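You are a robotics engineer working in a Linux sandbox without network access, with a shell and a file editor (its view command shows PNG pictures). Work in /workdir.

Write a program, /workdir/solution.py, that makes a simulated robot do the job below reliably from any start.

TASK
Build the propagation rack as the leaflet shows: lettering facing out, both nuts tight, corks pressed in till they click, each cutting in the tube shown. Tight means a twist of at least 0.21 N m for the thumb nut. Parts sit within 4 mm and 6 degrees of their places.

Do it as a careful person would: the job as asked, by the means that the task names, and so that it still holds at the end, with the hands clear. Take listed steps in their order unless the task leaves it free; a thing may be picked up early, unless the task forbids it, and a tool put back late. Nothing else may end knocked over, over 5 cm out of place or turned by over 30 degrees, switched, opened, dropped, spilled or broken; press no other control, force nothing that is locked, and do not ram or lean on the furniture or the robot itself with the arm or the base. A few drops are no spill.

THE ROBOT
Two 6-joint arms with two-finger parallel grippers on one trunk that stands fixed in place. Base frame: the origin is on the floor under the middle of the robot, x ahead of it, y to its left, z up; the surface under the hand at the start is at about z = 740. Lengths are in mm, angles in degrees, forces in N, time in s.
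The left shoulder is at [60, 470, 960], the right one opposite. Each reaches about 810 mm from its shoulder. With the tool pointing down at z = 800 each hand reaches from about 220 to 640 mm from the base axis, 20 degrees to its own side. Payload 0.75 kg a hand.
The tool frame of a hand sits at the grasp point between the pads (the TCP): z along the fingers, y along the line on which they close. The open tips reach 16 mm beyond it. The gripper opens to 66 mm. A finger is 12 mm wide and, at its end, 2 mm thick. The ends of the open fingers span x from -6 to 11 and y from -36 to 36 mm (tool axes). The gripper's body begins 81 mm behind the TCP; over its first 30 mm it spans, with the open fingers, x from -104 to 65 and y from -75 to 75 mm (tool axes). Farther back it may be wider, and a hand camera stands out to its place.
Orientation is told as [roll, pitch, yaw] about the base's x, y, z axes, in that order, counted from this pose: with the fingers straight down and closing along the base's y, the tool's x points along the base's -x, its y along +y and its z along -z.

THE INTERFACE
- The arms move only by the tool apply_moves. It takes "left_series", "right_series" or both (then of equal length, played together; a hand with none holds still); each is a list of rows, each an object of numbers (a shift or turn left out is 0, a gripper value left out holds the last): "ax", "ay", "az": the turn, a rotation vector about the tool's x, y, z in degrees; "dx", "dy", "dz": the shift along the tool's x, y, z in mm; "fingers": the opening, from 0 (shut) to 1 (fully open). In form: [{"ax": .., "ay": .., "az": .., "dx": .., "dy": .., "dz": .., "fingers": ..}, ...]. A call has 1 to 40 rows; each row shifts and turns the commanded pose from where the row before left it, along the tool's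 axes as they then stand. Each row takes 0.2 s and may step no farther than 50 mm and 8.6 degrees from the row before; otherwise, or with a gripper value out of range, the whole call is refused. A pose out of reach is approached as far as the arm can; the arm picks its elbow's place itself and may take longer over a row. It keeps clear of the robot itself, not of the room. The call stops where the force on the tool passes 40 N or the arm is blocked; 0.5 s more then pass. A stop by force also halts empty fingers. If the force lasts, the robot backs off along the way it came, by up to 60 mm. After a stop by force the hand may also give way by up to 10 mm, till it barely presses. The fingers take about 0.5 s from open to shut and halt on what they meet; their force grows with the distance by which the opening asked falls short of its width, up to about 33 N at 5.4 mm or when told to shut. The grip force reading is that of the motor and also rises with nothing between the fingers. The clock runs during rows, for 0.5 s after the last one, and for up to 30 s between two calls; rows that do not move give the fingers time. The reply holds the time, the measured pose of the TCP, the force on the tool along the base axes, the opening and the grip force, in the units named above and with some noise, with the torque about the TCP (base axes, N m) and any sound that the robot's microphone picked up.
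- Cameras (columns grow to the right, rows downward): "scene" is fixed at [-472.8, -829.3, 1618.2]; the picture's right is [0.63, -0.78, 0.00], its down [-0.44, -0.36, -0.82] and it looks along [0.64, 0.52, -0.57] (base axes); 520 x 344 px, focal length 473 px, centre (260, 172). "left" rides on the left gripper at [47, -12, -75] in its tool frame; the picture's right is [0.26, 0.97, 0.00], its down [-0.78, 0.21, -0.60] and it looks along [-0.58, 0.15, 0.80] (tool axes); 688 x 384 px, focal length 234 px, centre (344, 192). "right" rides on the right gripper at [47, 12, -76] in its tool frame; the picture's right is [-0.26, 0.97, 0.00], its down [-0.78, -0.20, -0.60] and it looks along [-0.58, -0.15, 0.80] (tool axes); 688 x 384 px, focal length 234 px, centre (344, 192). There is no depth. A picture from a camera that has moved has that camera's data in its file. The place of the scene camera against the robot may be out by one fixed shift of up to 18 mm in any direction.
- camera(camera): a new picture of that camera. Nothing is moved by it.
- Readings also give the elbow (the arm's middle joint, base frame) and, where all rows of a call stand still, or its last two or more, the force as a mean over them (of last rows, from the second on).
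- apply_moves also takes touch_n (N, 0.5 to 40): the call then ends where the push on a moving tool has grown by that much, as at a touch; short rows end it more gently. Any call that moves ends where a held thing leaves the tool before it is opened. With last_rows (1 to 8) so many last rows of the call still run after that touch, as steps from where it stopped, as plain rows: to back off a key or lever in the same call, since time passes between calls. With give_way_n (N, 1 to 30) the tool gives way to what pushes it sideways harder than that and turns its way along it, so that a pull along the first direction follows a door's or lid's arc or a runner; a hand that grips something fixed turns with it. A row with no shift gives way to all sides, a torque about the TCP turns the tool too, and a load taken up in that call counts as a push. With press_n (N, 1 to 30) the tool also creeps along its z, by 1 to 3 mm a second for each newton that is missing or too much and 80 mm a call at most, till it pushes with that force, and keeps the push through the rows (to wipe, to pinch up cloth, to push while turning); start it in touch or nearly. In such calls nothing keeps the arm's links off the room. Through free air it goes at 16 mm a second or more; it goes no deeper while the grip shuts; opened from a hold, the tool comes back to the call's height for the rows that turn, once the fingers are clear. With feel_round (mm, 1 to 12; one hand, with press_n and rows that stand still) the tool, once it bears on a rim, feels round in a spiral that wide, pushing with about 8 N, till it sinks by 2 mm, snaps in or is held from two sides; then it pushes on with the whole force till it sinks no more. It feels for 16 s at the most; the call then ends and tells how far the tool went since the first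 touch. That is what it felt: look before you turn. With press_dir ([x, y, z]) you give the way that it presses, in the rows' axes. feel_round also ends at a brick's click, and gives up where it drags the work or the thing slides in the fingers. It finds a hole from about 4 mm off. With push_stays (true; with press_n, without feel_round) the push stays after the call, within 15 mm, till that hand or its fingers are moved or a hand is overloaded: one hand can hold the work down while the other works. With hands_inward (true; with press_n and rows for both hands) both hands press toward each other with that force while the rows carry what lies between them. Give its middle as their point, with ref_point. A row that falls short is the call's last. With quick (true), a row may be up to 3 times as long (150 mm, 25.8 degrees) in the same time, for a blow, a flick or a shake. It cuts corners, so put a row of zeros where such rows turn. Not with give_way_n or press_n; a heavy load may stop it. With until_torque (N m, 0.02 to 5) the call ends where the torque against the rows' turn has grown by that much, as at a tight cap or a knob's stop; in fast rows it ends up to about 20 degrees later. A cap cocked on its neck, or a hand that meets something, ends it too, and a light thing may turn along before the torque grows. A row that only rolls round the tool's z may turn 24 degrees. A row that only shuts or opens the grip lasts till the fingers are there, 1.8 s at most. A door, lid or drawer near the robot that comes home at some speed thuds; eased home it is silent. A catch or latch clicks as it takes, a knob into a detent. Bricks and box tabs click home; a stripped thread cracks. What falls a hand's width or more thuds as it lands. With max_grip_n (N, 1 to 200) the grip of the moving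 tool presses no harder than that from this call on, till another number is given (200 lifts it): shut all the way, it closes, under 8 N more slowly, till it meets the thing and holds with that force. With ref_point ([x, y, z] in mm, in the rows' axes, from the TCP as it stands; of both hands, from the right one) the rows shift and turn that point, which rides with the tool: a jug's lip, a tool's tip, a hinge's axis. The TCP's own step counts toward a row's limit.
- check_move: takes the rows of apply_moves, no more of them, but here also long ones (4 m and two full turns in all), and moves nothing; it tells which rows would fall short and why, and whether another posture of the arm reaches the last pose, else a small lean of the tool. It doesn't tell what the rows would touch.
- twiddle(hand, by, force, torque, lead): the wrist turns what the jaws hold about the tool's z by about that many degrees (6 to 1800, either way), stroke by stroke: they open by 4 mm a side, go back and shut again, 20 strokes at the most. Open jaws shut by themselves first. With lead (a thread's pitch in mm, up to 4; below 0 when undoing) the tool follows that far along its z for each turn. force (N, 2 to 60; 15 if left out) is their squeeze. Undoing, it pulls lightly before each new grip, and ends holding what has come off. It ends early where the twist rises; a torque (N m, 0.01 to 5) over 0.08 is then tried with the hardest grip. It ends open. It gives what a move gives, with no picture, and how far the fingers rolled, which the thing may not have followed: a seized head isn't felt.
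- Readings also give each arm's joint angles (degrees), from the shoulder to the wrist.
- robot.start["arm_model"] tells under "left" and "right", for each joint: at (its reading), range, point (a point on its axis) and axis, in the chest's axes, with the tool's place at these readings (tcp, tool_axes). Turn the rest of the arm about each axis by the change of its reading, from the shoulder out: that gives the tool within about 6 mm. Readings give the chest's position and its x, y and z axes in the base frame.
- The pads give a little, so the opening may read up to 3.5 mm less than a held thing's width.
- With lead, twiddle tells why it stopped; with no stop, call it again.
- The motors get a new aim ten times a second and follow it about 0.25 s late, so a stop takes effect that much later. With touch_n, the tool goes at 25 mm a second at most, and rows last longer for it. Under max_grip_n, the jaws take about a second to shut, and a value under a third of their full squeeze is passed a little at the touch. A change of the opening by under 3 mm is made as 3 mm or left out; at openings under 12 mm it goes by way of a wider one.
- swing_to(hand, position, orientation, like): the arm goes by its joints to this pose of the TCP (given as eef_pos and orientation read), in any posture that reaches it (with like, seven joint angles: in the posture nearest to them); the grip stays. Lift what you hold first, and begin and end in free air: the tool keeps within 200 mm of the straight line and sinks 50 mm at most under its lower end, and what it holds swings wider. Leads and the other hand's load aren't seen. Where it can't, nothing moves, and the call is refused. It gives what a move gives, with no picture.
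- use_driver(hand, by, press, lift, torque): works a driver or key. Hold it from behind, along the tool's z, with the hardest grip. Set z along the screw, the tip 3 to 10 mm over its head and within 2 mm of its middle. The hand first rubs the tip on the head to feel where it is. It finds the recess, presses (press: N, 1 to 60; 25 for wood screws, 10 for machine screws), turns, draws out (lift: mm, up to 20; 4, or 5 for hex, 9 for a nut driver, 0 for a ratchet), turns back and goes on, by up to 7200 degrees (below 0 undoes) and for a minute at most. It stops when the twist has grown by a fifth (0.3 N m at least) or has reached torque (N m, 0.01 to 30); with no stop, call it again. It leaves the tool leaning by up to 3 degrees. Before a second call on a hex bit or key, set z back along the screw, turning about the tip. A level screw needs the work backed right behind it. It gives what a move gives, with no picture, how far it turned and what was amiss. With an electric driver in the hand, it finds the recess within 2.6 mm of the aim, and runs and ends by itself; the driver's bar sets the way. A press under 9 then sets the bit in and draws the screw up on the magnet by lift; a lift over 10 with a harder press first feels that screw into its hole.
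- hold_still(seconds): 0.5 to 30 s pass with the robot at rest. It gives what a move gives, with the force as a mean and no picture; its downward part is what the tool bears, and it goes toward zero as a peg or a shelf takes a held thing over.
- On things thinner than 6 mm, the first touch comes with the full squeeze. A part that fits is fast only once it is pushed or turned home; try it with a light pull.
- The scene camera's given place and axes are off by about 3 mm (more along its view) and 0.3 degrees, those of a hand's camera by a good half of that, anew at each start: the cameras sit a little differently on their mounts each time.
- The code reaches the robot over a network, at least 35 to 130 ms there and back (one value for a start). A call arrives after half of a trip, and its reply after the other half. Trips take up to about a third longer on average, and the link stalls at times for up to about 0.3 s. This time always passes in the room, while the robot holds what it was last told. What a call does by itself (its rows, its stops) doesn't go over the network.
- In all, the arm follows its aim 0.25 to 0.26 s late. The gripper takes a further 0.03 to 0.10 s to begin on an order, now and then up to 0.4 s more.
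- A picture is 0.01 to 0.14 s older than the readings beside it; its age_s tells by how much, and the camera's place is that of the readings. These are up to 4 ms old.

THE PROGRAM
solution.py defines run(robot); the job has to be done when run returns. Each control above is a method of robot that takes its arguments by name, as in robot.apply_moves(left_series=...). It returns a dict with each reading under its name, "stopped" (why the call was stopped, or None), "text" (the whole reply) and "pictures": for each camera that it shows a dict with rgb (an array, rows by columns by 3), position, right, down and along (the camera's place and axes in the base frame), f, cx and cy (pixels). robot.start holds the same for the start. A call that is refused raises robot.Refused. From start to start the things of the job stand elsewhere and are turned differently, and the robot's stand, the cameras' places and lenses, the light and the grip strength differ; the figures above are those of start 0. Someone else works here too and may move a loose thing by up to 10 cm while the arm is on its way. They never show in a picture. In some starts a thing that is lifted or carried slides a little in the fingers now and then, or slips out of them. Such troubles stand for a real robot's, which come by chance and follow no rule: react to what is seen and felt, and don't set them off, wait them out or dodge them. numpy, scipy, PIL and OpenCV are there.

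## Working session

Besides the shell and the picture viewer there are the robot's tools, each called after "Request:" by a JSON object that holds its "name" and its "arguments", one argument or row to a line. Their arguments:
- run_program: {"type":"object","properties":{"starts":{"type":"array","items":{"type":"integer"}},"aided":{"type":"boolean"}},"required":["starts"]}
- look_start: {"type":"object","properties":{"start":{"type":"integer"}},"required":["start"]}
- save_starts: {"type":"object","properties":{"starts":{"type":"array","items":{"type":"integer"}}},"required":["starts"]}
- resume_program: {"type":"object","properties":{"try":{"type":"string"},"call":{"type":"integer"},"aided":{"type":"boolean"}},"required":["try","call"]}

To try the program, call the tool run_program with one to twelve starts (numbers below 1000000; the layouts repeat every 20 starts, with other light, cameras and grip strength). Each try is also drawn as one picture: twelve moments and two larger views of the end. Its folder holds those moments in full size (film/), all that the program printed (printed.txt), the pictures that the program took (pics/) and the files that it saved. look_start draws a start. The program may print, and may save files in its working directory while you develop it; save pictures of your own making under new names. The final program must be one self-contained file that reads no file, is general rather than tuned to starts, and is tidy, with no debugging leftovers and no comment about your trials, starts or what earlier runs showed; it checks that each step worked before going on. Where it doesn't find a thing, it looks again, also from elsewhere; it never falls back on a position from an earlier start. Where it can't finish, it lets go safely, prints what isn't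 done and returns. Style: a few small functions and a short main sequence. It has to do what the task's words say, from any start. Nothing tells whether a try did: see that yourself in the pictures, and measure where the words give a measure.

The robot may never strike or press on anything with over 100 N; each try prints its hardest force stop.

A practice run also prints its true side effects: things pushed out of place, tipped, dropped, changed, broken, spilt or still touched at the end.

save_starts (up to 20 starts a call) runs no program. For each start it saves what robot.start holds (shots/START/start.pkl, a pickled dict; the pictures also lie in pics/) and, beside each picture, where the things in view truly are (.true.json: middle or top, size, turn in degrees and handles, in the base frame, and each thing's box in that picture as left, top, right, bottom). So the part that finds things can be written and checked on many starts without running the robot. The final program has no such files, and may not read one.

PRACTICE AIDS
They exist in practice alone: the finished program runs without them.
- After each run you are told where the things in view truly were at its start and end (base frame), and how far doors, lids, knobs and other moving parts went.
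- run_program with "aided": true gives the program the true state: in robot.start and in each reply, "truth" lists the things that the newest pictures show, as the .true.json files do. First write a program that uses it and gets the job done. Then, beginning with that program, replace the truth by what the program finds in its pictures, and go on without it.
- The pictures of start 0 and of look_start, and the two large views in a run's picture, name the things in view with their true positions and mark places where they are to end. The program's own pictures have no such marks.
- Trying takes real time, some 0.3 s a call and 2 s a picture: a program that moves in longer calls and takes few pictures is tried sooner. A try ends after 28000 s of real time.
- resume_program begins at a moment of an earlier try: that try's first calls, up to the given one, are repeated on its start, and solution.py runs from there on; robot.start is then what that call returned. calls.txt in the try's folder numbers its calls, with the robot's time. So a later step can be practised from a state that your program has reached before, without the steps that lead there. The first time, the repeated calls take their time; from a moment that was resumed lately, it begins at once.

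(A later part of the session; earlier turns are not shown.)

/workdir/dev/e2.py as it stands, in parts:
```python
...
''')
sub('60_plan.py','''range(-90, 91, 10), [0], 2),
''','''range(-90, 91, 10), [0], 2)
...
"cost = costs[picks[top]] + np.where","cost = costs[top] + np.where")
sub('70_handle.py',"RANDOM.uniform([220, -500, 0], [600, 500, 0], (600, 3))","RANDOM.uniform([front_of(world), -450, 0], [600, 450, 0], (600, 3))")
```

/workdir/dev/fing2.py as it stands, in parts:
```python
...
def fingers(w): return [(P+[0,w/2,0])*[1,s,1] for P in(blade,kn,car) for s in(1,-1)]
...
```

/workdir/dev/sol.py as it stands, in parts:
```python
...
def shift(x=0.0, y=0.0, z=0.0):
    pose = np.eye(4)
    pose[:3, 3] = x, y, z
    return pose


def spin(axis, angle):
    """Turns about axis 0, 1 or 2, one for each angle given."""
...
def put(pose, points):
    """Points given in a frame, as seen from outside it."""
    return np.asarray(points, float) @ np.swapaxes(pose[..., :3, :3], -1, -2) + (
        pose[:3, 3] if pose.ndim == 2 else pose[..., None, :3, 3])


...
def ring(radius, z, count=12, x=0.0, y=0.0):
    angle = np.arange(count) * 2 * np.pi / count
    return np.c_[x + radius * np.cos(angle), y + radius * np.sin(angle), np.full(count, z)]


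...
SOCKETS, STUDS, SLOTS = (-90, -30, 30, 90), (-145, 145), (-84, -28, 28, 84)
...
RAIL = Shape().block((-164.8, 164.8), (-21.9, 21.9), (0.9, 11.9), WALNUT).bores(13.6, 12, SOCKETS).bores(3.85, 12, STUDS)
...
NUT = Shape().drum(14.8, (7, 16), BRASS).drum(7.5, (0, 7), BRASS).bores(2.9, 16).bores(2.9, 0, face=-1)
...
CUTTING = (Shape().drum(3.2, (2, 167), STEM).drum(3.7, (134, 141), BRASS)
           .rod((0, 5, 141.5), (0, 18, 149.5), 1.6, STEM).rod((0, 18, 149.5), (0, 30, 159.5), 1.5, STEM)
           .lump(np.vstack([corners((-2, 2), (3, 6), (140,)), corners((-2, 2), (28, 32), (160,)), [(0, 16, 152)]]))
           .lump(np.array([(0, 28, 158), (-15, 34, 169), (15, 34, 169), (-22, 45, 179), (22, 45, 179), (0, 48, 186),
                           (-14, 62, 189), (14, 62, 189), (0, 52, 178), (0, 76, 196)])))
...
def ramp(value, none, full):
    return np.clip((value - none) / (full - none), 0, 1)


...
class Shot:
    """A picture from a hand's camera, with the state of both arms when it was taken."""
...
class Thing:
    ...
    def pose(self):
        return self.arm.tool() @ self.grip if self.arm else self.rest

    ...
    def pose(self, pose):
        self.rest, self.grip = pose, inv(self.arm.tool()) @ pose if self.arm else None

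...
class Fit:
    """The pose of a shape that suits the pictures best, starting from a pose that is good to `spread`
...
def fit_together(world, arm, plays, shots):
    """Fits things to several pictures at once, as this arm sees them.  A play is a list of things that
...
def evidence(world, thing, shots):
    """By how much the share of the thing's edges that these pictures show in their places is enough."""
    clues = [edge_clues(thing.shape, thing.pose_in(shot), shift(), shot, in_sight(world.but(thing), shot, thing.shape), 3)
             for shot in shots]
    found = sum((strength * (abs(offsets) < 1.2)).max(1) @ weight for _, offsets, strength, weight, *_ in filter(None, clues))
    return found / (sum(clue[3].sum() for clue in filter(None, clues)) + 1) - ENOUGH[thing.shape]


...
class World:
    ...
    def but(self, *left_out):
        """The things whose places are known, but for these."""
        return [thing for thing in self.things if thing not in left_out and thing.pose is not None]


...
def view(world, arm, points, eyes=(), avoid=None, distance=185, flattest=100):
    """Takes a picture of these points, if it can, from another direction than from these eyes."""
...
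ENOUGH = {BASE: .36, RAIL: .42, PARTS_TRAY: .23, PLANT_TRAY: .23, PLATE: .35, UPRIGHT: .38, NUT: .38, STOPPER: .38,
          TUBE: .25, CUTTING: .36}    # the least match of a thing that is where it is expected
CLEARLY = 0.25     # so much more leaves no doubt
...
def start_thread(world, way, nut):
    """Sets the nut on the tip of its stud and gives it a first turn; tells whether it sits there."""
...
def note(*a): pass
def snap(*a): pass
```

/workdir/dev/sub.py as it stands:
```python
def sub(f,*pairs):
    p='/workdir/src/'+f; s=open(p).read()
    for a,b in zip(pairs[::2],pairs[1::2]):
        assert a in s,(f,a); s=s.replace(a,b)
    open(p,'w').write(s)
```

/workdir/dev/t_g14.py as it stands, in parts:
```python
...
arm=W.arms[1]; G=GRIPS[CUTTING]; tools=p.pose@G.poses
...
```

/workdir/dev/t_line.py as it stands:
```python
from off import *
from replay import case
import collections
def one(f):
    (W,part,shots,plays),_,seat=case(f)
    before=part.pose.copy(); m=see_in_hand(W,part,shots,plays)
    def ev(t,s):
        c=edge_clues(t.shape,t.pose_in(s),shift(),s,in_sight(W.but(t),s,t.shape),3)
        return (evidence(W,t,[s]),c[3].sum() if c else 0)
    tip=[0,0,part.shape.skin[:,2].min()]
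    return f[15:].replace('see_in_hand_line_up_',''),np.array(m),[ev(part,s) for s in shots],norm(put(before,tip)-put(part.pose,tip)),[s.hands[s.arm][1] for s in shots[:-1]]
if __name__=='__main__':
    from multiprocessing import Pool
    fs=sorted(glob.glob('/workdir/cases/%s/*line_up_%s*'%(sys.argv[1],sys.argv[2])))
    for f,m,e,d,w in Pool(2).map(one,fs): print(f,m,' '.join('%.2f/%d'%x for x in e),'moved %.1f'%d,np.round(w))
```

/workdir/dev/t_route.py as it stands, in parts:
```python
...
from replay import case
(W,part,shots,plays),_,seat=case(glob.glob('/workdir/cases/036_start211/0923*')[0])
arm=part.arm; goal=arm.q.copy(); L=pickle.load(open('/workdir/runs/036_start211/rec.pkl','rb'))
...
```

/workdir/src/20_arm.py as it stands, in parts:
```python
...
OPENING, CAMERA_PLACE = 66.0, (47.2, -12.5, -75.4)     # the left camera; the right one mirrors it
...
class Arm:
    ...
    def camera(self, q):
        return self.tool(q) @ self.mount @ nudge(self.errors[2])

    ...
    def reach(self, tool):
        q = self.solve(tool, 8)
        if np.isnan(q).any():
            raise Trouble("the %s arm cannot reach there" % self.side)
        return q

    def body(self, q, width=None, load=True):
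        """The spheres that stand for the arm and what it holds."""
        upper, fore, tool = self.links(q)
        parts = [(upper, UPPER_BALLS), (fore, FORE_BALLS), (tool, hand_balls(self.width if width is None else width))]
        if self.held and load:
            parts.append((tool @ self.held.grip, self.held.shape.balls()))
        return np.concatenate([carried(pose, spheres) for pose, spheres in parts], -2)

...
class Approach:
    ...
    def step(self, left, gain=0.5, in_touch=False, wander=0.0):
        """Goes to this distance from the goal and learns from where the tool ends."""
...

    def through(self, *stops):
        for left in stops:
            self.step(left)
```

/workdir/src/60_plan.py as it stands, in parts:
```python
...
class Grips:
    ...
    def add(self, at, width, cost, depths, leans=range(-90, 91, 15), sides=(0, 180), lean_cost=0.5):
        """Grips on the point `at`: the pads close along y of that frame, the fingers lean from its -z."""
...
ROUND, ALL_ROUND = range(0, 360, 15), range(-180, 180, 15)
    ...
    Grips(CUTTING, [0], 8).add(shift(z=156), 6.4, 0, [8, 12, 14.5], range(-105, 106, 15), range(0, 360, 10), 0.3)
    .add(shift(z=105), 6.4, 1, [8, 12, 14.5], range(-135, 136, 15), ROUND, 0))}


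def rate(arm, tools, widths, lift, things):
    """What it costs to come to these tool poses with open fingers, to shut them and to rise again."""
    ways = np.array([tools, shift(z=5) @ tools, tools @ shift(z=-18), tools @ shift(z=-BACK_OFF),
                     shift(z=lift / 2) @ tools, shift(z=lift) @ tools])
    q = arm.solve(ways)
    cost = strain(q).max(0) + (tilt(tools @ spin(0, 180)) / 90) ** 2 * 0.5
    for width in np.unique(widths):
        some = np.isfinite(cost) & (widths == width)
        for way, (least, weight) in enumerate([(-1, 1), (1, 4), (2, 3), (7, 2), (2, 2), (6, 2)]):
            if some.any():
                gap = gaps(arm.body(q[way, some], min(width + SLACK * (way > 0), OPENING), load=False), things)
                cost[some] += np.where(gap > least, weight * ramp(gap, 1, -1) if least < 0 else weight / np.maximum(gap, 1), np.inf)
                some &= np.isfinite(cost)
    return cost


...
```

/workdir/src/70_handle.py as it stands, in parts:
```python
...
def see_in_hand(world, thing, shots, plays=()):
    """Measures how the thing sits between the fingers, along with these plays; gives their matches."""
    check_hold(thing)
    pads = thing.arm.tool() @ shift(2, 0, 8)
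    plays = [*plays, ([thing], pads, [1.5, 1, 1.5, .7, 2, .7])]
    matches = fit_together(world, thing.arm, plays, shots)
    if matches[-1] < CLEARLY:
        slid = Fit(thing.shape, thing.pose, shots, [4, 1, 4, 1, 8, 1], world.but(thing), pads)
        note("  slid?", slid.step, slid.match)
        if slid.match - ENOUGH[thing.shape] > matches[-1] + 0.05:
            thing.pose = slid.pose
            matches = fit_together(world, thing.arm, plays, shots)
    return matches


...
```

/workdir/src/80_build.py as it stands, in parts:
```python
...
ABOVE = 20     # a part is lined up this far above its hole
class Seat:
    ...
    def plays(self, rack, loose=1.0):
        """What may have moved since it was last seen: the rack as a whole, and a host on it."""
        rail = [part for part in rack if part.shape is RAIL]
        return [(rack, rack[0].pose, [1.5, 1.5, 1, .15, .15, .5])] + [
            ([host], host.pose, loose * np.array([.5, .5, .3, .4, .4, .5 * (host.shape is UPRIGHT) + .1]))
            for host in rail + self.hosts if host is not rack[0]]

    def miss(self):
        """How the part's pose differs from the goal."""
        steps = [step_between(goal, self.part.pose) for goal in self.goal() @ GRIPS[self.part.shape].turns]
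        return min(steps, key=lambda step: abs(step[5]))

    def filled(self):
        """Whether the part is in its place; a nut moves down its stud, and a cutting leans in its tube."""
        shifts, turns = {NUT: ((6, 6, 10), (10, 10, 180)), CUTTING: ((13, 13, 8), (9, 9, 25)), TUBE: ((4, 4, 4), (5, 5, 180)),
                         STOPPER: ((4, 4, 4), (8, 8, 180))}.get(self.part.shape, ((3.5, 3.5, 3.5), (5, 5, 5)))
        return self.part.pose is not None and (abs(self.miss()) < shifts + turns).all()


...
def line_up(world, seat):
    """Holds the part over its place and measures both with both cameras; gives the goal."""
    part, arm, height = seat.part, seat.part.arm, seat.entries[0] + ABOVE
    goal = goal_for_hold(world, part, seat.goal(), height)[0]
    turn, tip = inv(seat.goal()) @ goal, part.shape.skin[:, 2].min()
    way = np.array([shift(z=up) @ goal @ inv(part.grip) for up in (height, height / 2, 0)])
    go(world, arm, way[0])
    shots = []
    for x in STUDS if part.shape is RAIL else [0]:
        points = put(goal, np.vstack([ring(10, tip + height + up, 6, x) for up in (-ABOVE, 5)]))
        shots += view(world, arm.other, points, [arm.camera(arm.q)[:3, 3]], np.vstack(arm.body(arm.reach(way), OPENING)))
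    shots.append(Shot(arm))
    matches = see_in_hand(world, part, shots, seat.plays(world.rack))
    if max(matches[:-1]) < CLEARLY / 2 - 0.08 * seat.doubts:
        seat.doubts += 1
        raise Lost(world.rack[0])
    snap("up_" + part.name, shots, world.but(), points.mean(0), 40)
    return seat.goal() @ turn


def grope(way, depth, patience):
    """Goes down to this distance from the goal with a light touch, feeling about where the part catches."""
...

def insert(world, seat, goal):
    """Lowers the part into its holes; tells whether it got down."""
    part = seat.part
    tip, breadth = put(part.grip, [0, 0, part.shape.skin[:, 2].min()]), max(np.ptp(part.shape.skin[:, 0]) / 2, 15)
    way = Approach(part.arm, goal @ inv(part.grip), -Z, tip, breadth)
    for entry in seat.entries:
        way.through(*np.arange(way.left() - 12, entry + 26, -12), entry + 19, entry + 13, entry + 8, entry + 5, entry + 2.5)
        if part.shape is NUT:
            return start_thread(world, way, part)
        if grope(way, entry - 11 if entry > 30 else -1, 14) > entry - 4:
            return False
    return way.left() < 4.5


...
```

```bash
cd /workdir/dev; cat > e3.py <<'E'
from sub import sub
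sub('60_plan.py','''range(-135, 136, 15), ROUND, 0))}''','''range(-135, 136, 15), ROUND, 0)
    .add(shift(z=105), 6.4, 1, [14.5], [0], range(0, 360, 4), 0))}''',
'''                cost[some] += np.where(gap > least, weight * ramp(gap, 1, -1) if least < 0 else weight / np.maximum(gap, 1), np.inf)
''','''                cost[some] += weight * (1 / np.maximum(gap, 1) if way else ramp(gap, 1, -1))
                cost[some] += np.where(gap > least - 1, 8 * np.maximum(least - gap, 0), np.inf)
''')
sub('20_arm.py','''    def through(self, *stops):
        for left in stops:
            self.step(left)
''','''    def through(self, *stops):
        """Goes from stop to stop, unless something is in the way; tells whether it got there."""
        for left in stops:
            self.step(left)
            if self.left() > left + 8:
                return False
        return True
''')
sub('70_handle.py','''    if matches[-1] < CLEARLY:
        slid = Fit(thing.shape, thing.pose, shots, [4, 1, 4, 1, 8, 1], world.but(thing), pads)
        note("  slid?", slid.step, slid.match)
        if slid.match - ENOUGH[thing.shape] > matches[-1] + 0.05:
            thing.pose = slid.pose
            matches = fit_together(world, thing.arm, plays, shots)
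    return matches
''','''    for pose in pads @ spin(1, np.array([0, 18, -18, 36, -36, 54, -54])) @ inv(pads) @ thing.pose:
        slid = Fit(thing.shape, pose, shots, [4, 1, 4, 1, 8, 1], world.but(thing), pads)
        note("  slid?", slid.step, slid.match)
        if slid.match - ENOUGH[thing.shape] > max(matches[-1] + 0.05, 0):
            thing.pose = slid.pose
            matches = fit_together(world, thing.arm, plays, shots)
        if matches[-1] > (CLEARLY / 3 if thing.shape is CUTTING else -0.1):
            break
    return matches
''')
sub('80_build.py','''CUTTING: ((13, 13, 8), (9, 9, 25))''','''CUTTING: ((18, 18, 8), (11, 11, 40))''',
'''    shots = []
    for x in STUDS if part.shape is RAIL else [0]:
        points = put(goal, np.vstack([ring(10, tip + height + up, 6, x) for up in (-ABOVE, 5)]))
        shots += view(world, arm.other, points, [arm.camera(arm.q)[:3, 3]], np.vstack(arm.body(arm.reach(way), OPENING)))
    shots.append(Shot(arm))
    matches = see_in_hand(world, part, shots, seat.plays(world.rack))
''','''    shots, path = [Shot(arm)], np.vstack(arm.body(arm.reach(way), OPENING))
    for _ in range(2):
        for x in STUDS if part.shape is RAIL else (0, 0):
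            points = put(goal, np.vstack([ring(10, tip + height + up, 6, x) for up in (-ABOVE, 5)]))
            shots += view(world, arm.other, points, [shot.eye for shot in shots], path)
        matches = see_in_hand(world, part, shots, seat.plays(world.rack))
        if evidence(world, part, shots[1:]) > (CLEARLY if part.shape is CUTTING else 0):
            break
''',
'''def insert(world, seat, goal):''','''def has_entered(world, seat):
    """Whether the pictures show the tip of a long part in its hole: it may have swung aside in the fingers."""
    part = seat.part
    shots = [Shot(part.arm), Shot(part.arm.other)]
    matches = see_in_hand(world, part, shots, seat.plays(world.rack))
    snap("in_" + part.name, shots, world.but(), part.pose[:3, 3], 45)
    note("  entered", seat.miss(), matches[-1])
    return matches[-1] > -0.05 and norm(seat.miss()[:2]) < 8


def insert(world, seat, goal):''',
'''        way.through(*np.arange(way.left() - 12, entry + 26, -12), entry + 19, entry + 13, entry + 8, entry + 5, entry + 2.5)
        if part.shape is NUT:
            return start_thread(world, way, part)
        if grope(way, entry - 11 if entry > 30 else -1, 14) > entry - 4:
            return False
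    return way.left() < 4.5
''','''        if not way.through(*np.arange(way.left() - 12, entry + 26, -12), *np.add(entry, [19, 13, 8, 5, 2.5])):
            return False
        if entry > 30 and not (grope(way, entry - 11, 14) < entry - 9 and has_entered(world, seat)):
            return False
    return start_thread(world, way, part) if part.shape is NUT else grope(way, -1, 14) < min(entry - 4, 4.5)
''')
E
PYTHONPATH=. python3 e3.py; cd ..; python3 dev/build.py -; cd dev; export OMP_NUM_THREADS=1 OPENBLAS_NUM_THREADS=1; python3 t_g14.py | cut -c1-250 | head -7; python3 t_line.py '036*' '*cutting' | sed 's/036_start//; s/.pkl//'
```

```text
2094 lines
[ 753.13 -479.84  743.06] [-0.16  0.99  0.  ] [-0.87 -0.14  0.47]
2 [('right', np.float64(17.2), array([ -7.,  13., 107.]), np.float64(32.0)), ('right', np.float64(17.2), array([ -7.,  13., 103.]), np.float64(32.0))]
454 [('left', np.float64(0.7), array([ -2.,  -1., 164.])), ('left', np.float64(0.8), array([ -2.,  -1., 164.])), ('left', np.float64(0.8), array([ -1.,  -2., 164.])), ('left', np.float64(0.8), array([ -2.,  -1., 164.])), ('left', np.float64(0.8), arr
('  plan', 'green cutting', inf, np.float64(20.431139834442)) [504.42 -78.28 957.79]
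('  plan', 'green cutting', inf, np.float64(20.54223913776161)) [531.9   -9.88 976.14]
('  plan', 'green cutting', inf, np.float64(20.622880609176843)) [412.88   4.41 880.36]
('  plan', 'green cutting', inf, np.float64(20.636586781318893)) [ 441.07 -108.11  937.  ]
201/1480_green-cutting [0.49 0.43 0.43 0.37] 0.42/11 0.34/50 moved 1.6 [20.]
201/1538_pink-cutting [0.41 0.41 0.43 0.27] -0.31/1 0.28/59 moved 5.0 [20.]
201/1596_white-cutting [0.35 0.42 0.46 0.44] 0.51/62 0.37/70 moved 2.3 [20.]
201/1649_purple-cutting [0.36 0.39 0.44 0.38] 0.42/42 0.35/69 moved 1.6 [20.]
202/1412_green-cutting [0.22 0.38 0.45 0.31] 0.36/62 0.15/24 moved 1.8 [19.]
202/1473_pink-cutting [0.22 0.37 0.45 0.46] 0.59/34 0.25/24 moved 3.3 [19.]
202/1531_white-cutting [0.24 0.36 0.44 0.26] 0.36/67 0.10/44 moved 2.1 [19.]
202/1603_purple-cutting [0.27 0.42 0.34 0.12] 0.31/12 0.04/40 moved 2.6 [19.]
204/1430_green-cutting [0.19 0.37 0.44 0.28] -0.07/4 0.34/19 moved 3.5 [19.]
204/1487_pink-cutting [0.31 0.4  0.43 0.16] 0.32/9 0.11/49 moved 2.9 [19.]
204/1539_white-cutting [0.49 0.4  0.41 0.31] 0.48/8 0.26/50 moved 1.2 [19.]
204/1611_purple-cutting [0.32 0.43 0.42 0.26] 0.38/58 0.07/41 moved 1.8 [21.]
205/1383_green-cutting [0.25 0.38 0.48 0.16] 0.22/56 0.09/54 moved 1.5 [19.]
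205/1436_pink-cutting [0.08 0.44 0.5  0.25] 0.54/20 0.11/47 moved 6.2 [19.]
205/1488_white-cutting [0.21 0.39 0.46 0.3 ] 0.48/30 0.20/62 moved 3.6 [19.]
205/1542_purple-cutting [0.21 0.39 0.43 0.29] -0.36/1 0.31/55 moved 10.7 [19.]
208/1380_green-cutting [0.18 0.28 0.39 0.32] -0.34/11 0.43/69 moved 23.0 [19.]
208/1559_green-cutting [-0.01  0.34  0.42  0.31] -0.35/7 0.38/69 moved 16.2 [20.]
208/1754_green-cutting [0.29 0.43 0.42 0.4 ] 0.37/10 0.38/18 moved 3.2 [20.]
208/1841_pink-cutting [0.12 0.36 0.45 0.14] 0.38/6 0.10/58 moved 2.1 [20.]
208/1913_white-cutting [0.03 0.48 0.41 0.11] 0.20/38 0.04/48 moved 1.3 [20.]
208/1985_purple-cutting [0.1  0.38 0.42 0.26] 0.19/7 0.25/20 moved 3.5 [20.]
211/1421_purple-cutting [0.07 0.34 0.42 0.31] -0.13/5 0.34/74 moved 6.3 [20.]
211/1466_purple-cutting [0.07 0.37 0.42 0.17] 0.15/4 0.17/68 moved 1.7 [20.]
211/1523_white-cutting [0.19 0.23 0.43 0.18] 0.38/29 0.09/71 moved 1.9 [20.]
211/1578_pink-cutting [-0.08  0.2   0.49  0.34] 0.49/77 0.20/84 moved 37.4 [20.]
211/1625_pink-cutting [-0.23  0.12  0.45  0.23] 0.30/73 0.14/61 moved 2.0 [21.]
211/1682_green-cutting [0.24 0.2  0.31 0.07] 0.10/4 0.06/54 moved 1.2 [21.]
213/1479_green-cutting [0.16 0.31 0.42 0.18] 0.33/43 0.06/58 moved 3.0 [19.]
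213/1533_pink-cutting [0.28 0.39 0.37 0.29] 0.51/14 0.22/60 moved 6.8 [19.]
213/1639_white-cutting [-0.11  0.47  0.41  0.13] 0.49/8 0.03/39 moved 1.2 [20.]
213/1708_purple-cutting [0.3  0.4  0.4  0.26] 0.37/10 0.23/64 moved 4.9 [20.]
215/1550_green-cutting [0.25 0.33 0.42 0.41] 0.37/17 0.40/20 moved 2.0 [19.]
215/1606_pink-cutting [0.46 0.4  0.4  0.19] 0.51/8 0.13/61 moved 10.4 [19.]
215/1667_white-cutting [0.32 0.43 0.42 0.24] 0.24/3 0.22/55 moved 1.5 [19.]
215/1722_purple-cutting [0.04 0.37 0.42 0.32] 0.48/62 0.14/61 moved 1.1 [19.]
216/1455_green-cutting [0.09 0.37 0.44 0.28] 0.44/15 0.23/58 moved 1.7 [44.]
216/1509_pink-cutting [0.28 0.41 0.43 0.3 ] 0.53/29 0.16/54 moved 1.7 [44.]
216/1563_white-cutting [0.15 0.44 0.43 0.36] 0.48/69 0.24/68 moved 2.0 [44.]
216/1617_purple-cutting [0.12 0.38 0.41 0.33] 0.49/55 0.19/66 moved 2.2 [44.]
217/1487_green-cutting [0.08 0.39 0.42 0.23] 0.33/3 0.18/18 moved 2.8 [20.]
217/1541_pink-cutting [0.17 0.41 0.41 0.42] 0.49/6 0.36/22 moved 8.4 [20.]
217/1598_white-cutting [0.3  0.39 0.41 0.27] 0.45/56 0.05/49 moved 1.3 [20.]
217/1675_purple-cutting [0.19 0.4  0.46 0.22] 0.07/25 0.27/62 moved 6.5 [20.]
217/1707_purple-cutting [0.08 0.37 0.42 0.31] 0.50/13 0.25/53 moved 10.2 [20.]
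```

```bash
cd /workdir; ls; wc -l src/*.py; ls dev | head -100; ls runs | tail -20
```

```text
cases
dev
pics
runs
shots
solution.py
src
start0
up.py
v
   100 src/00_head.py
    91 src/10_solids.py
   115 src/15_shapes.py
   220 src/20_arm.py
   149 src/30_calib.py
   159 src/40_fit.py
   131 src/45_world.py
   200 src/50_find.py
    52 src/55_survey.py
   120 src/56_all.py
   190 src/60_plan.py
   128 src/70_handle.py
   119 src/80_build.py
    86 src/85_nuts.py
    26 src/86_corks.py
   121 src/90_main.py
  2007 total
__pycache__
ba.py
blob.py
boxfit.py
build.py
e1.py
e2.py
e3.py
errfit.py
errfit2.py
fing.py
fing2.py
geo0.py
kin0.py
lib0.py
o.sh
off.py
plot.py
rec.py
replay.py
res.sh
sheet.py
sol.py
sub.py
t_14.py
t_14b.py
t_b9.py
t_c5.py
t_cal.py
t_cal2.py
t_cloth.py
t_col.py
t_col2.py
t_dims.py
t_f4.py
t_find.py
t_flex.py
t_g14.py
t_j.py
t_j2.py
t_j3.py
t_j4.py
t_j5.py
t_joint.py
t_lag.py
t_lag2.py
t_lag3.py
t_lag4.py
t_lag5.py
t_leaf.py
t_leafpic.py
t_let.py
t_line.py
t_ly.py
t_ly2.py
t_nut.py
t_plan.py
t_plan2.py
t_plat.py
t_r2.py
t_reach.py
t_rec.py
t_route.py
t_side.py
t_stalk.py
t_table.py
t_tone.py
t_tray.py
t_v.py
tr.sh
vs.py
x_1.py
x_2.py
x_blob.py
x_drift.py
x_exp.py
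x_fine.py
x_res.py
x_survey.py
x_t.py
034_start108
034_start109
034_start111
034_start114
034_start116
034_start119
035_start109
035_start116
036_start201
036_start202
036_start204
036_start205
036_start208
036_start211
036_start213
036_start214
036_start215
036_start216
036_start217
036_start219
```

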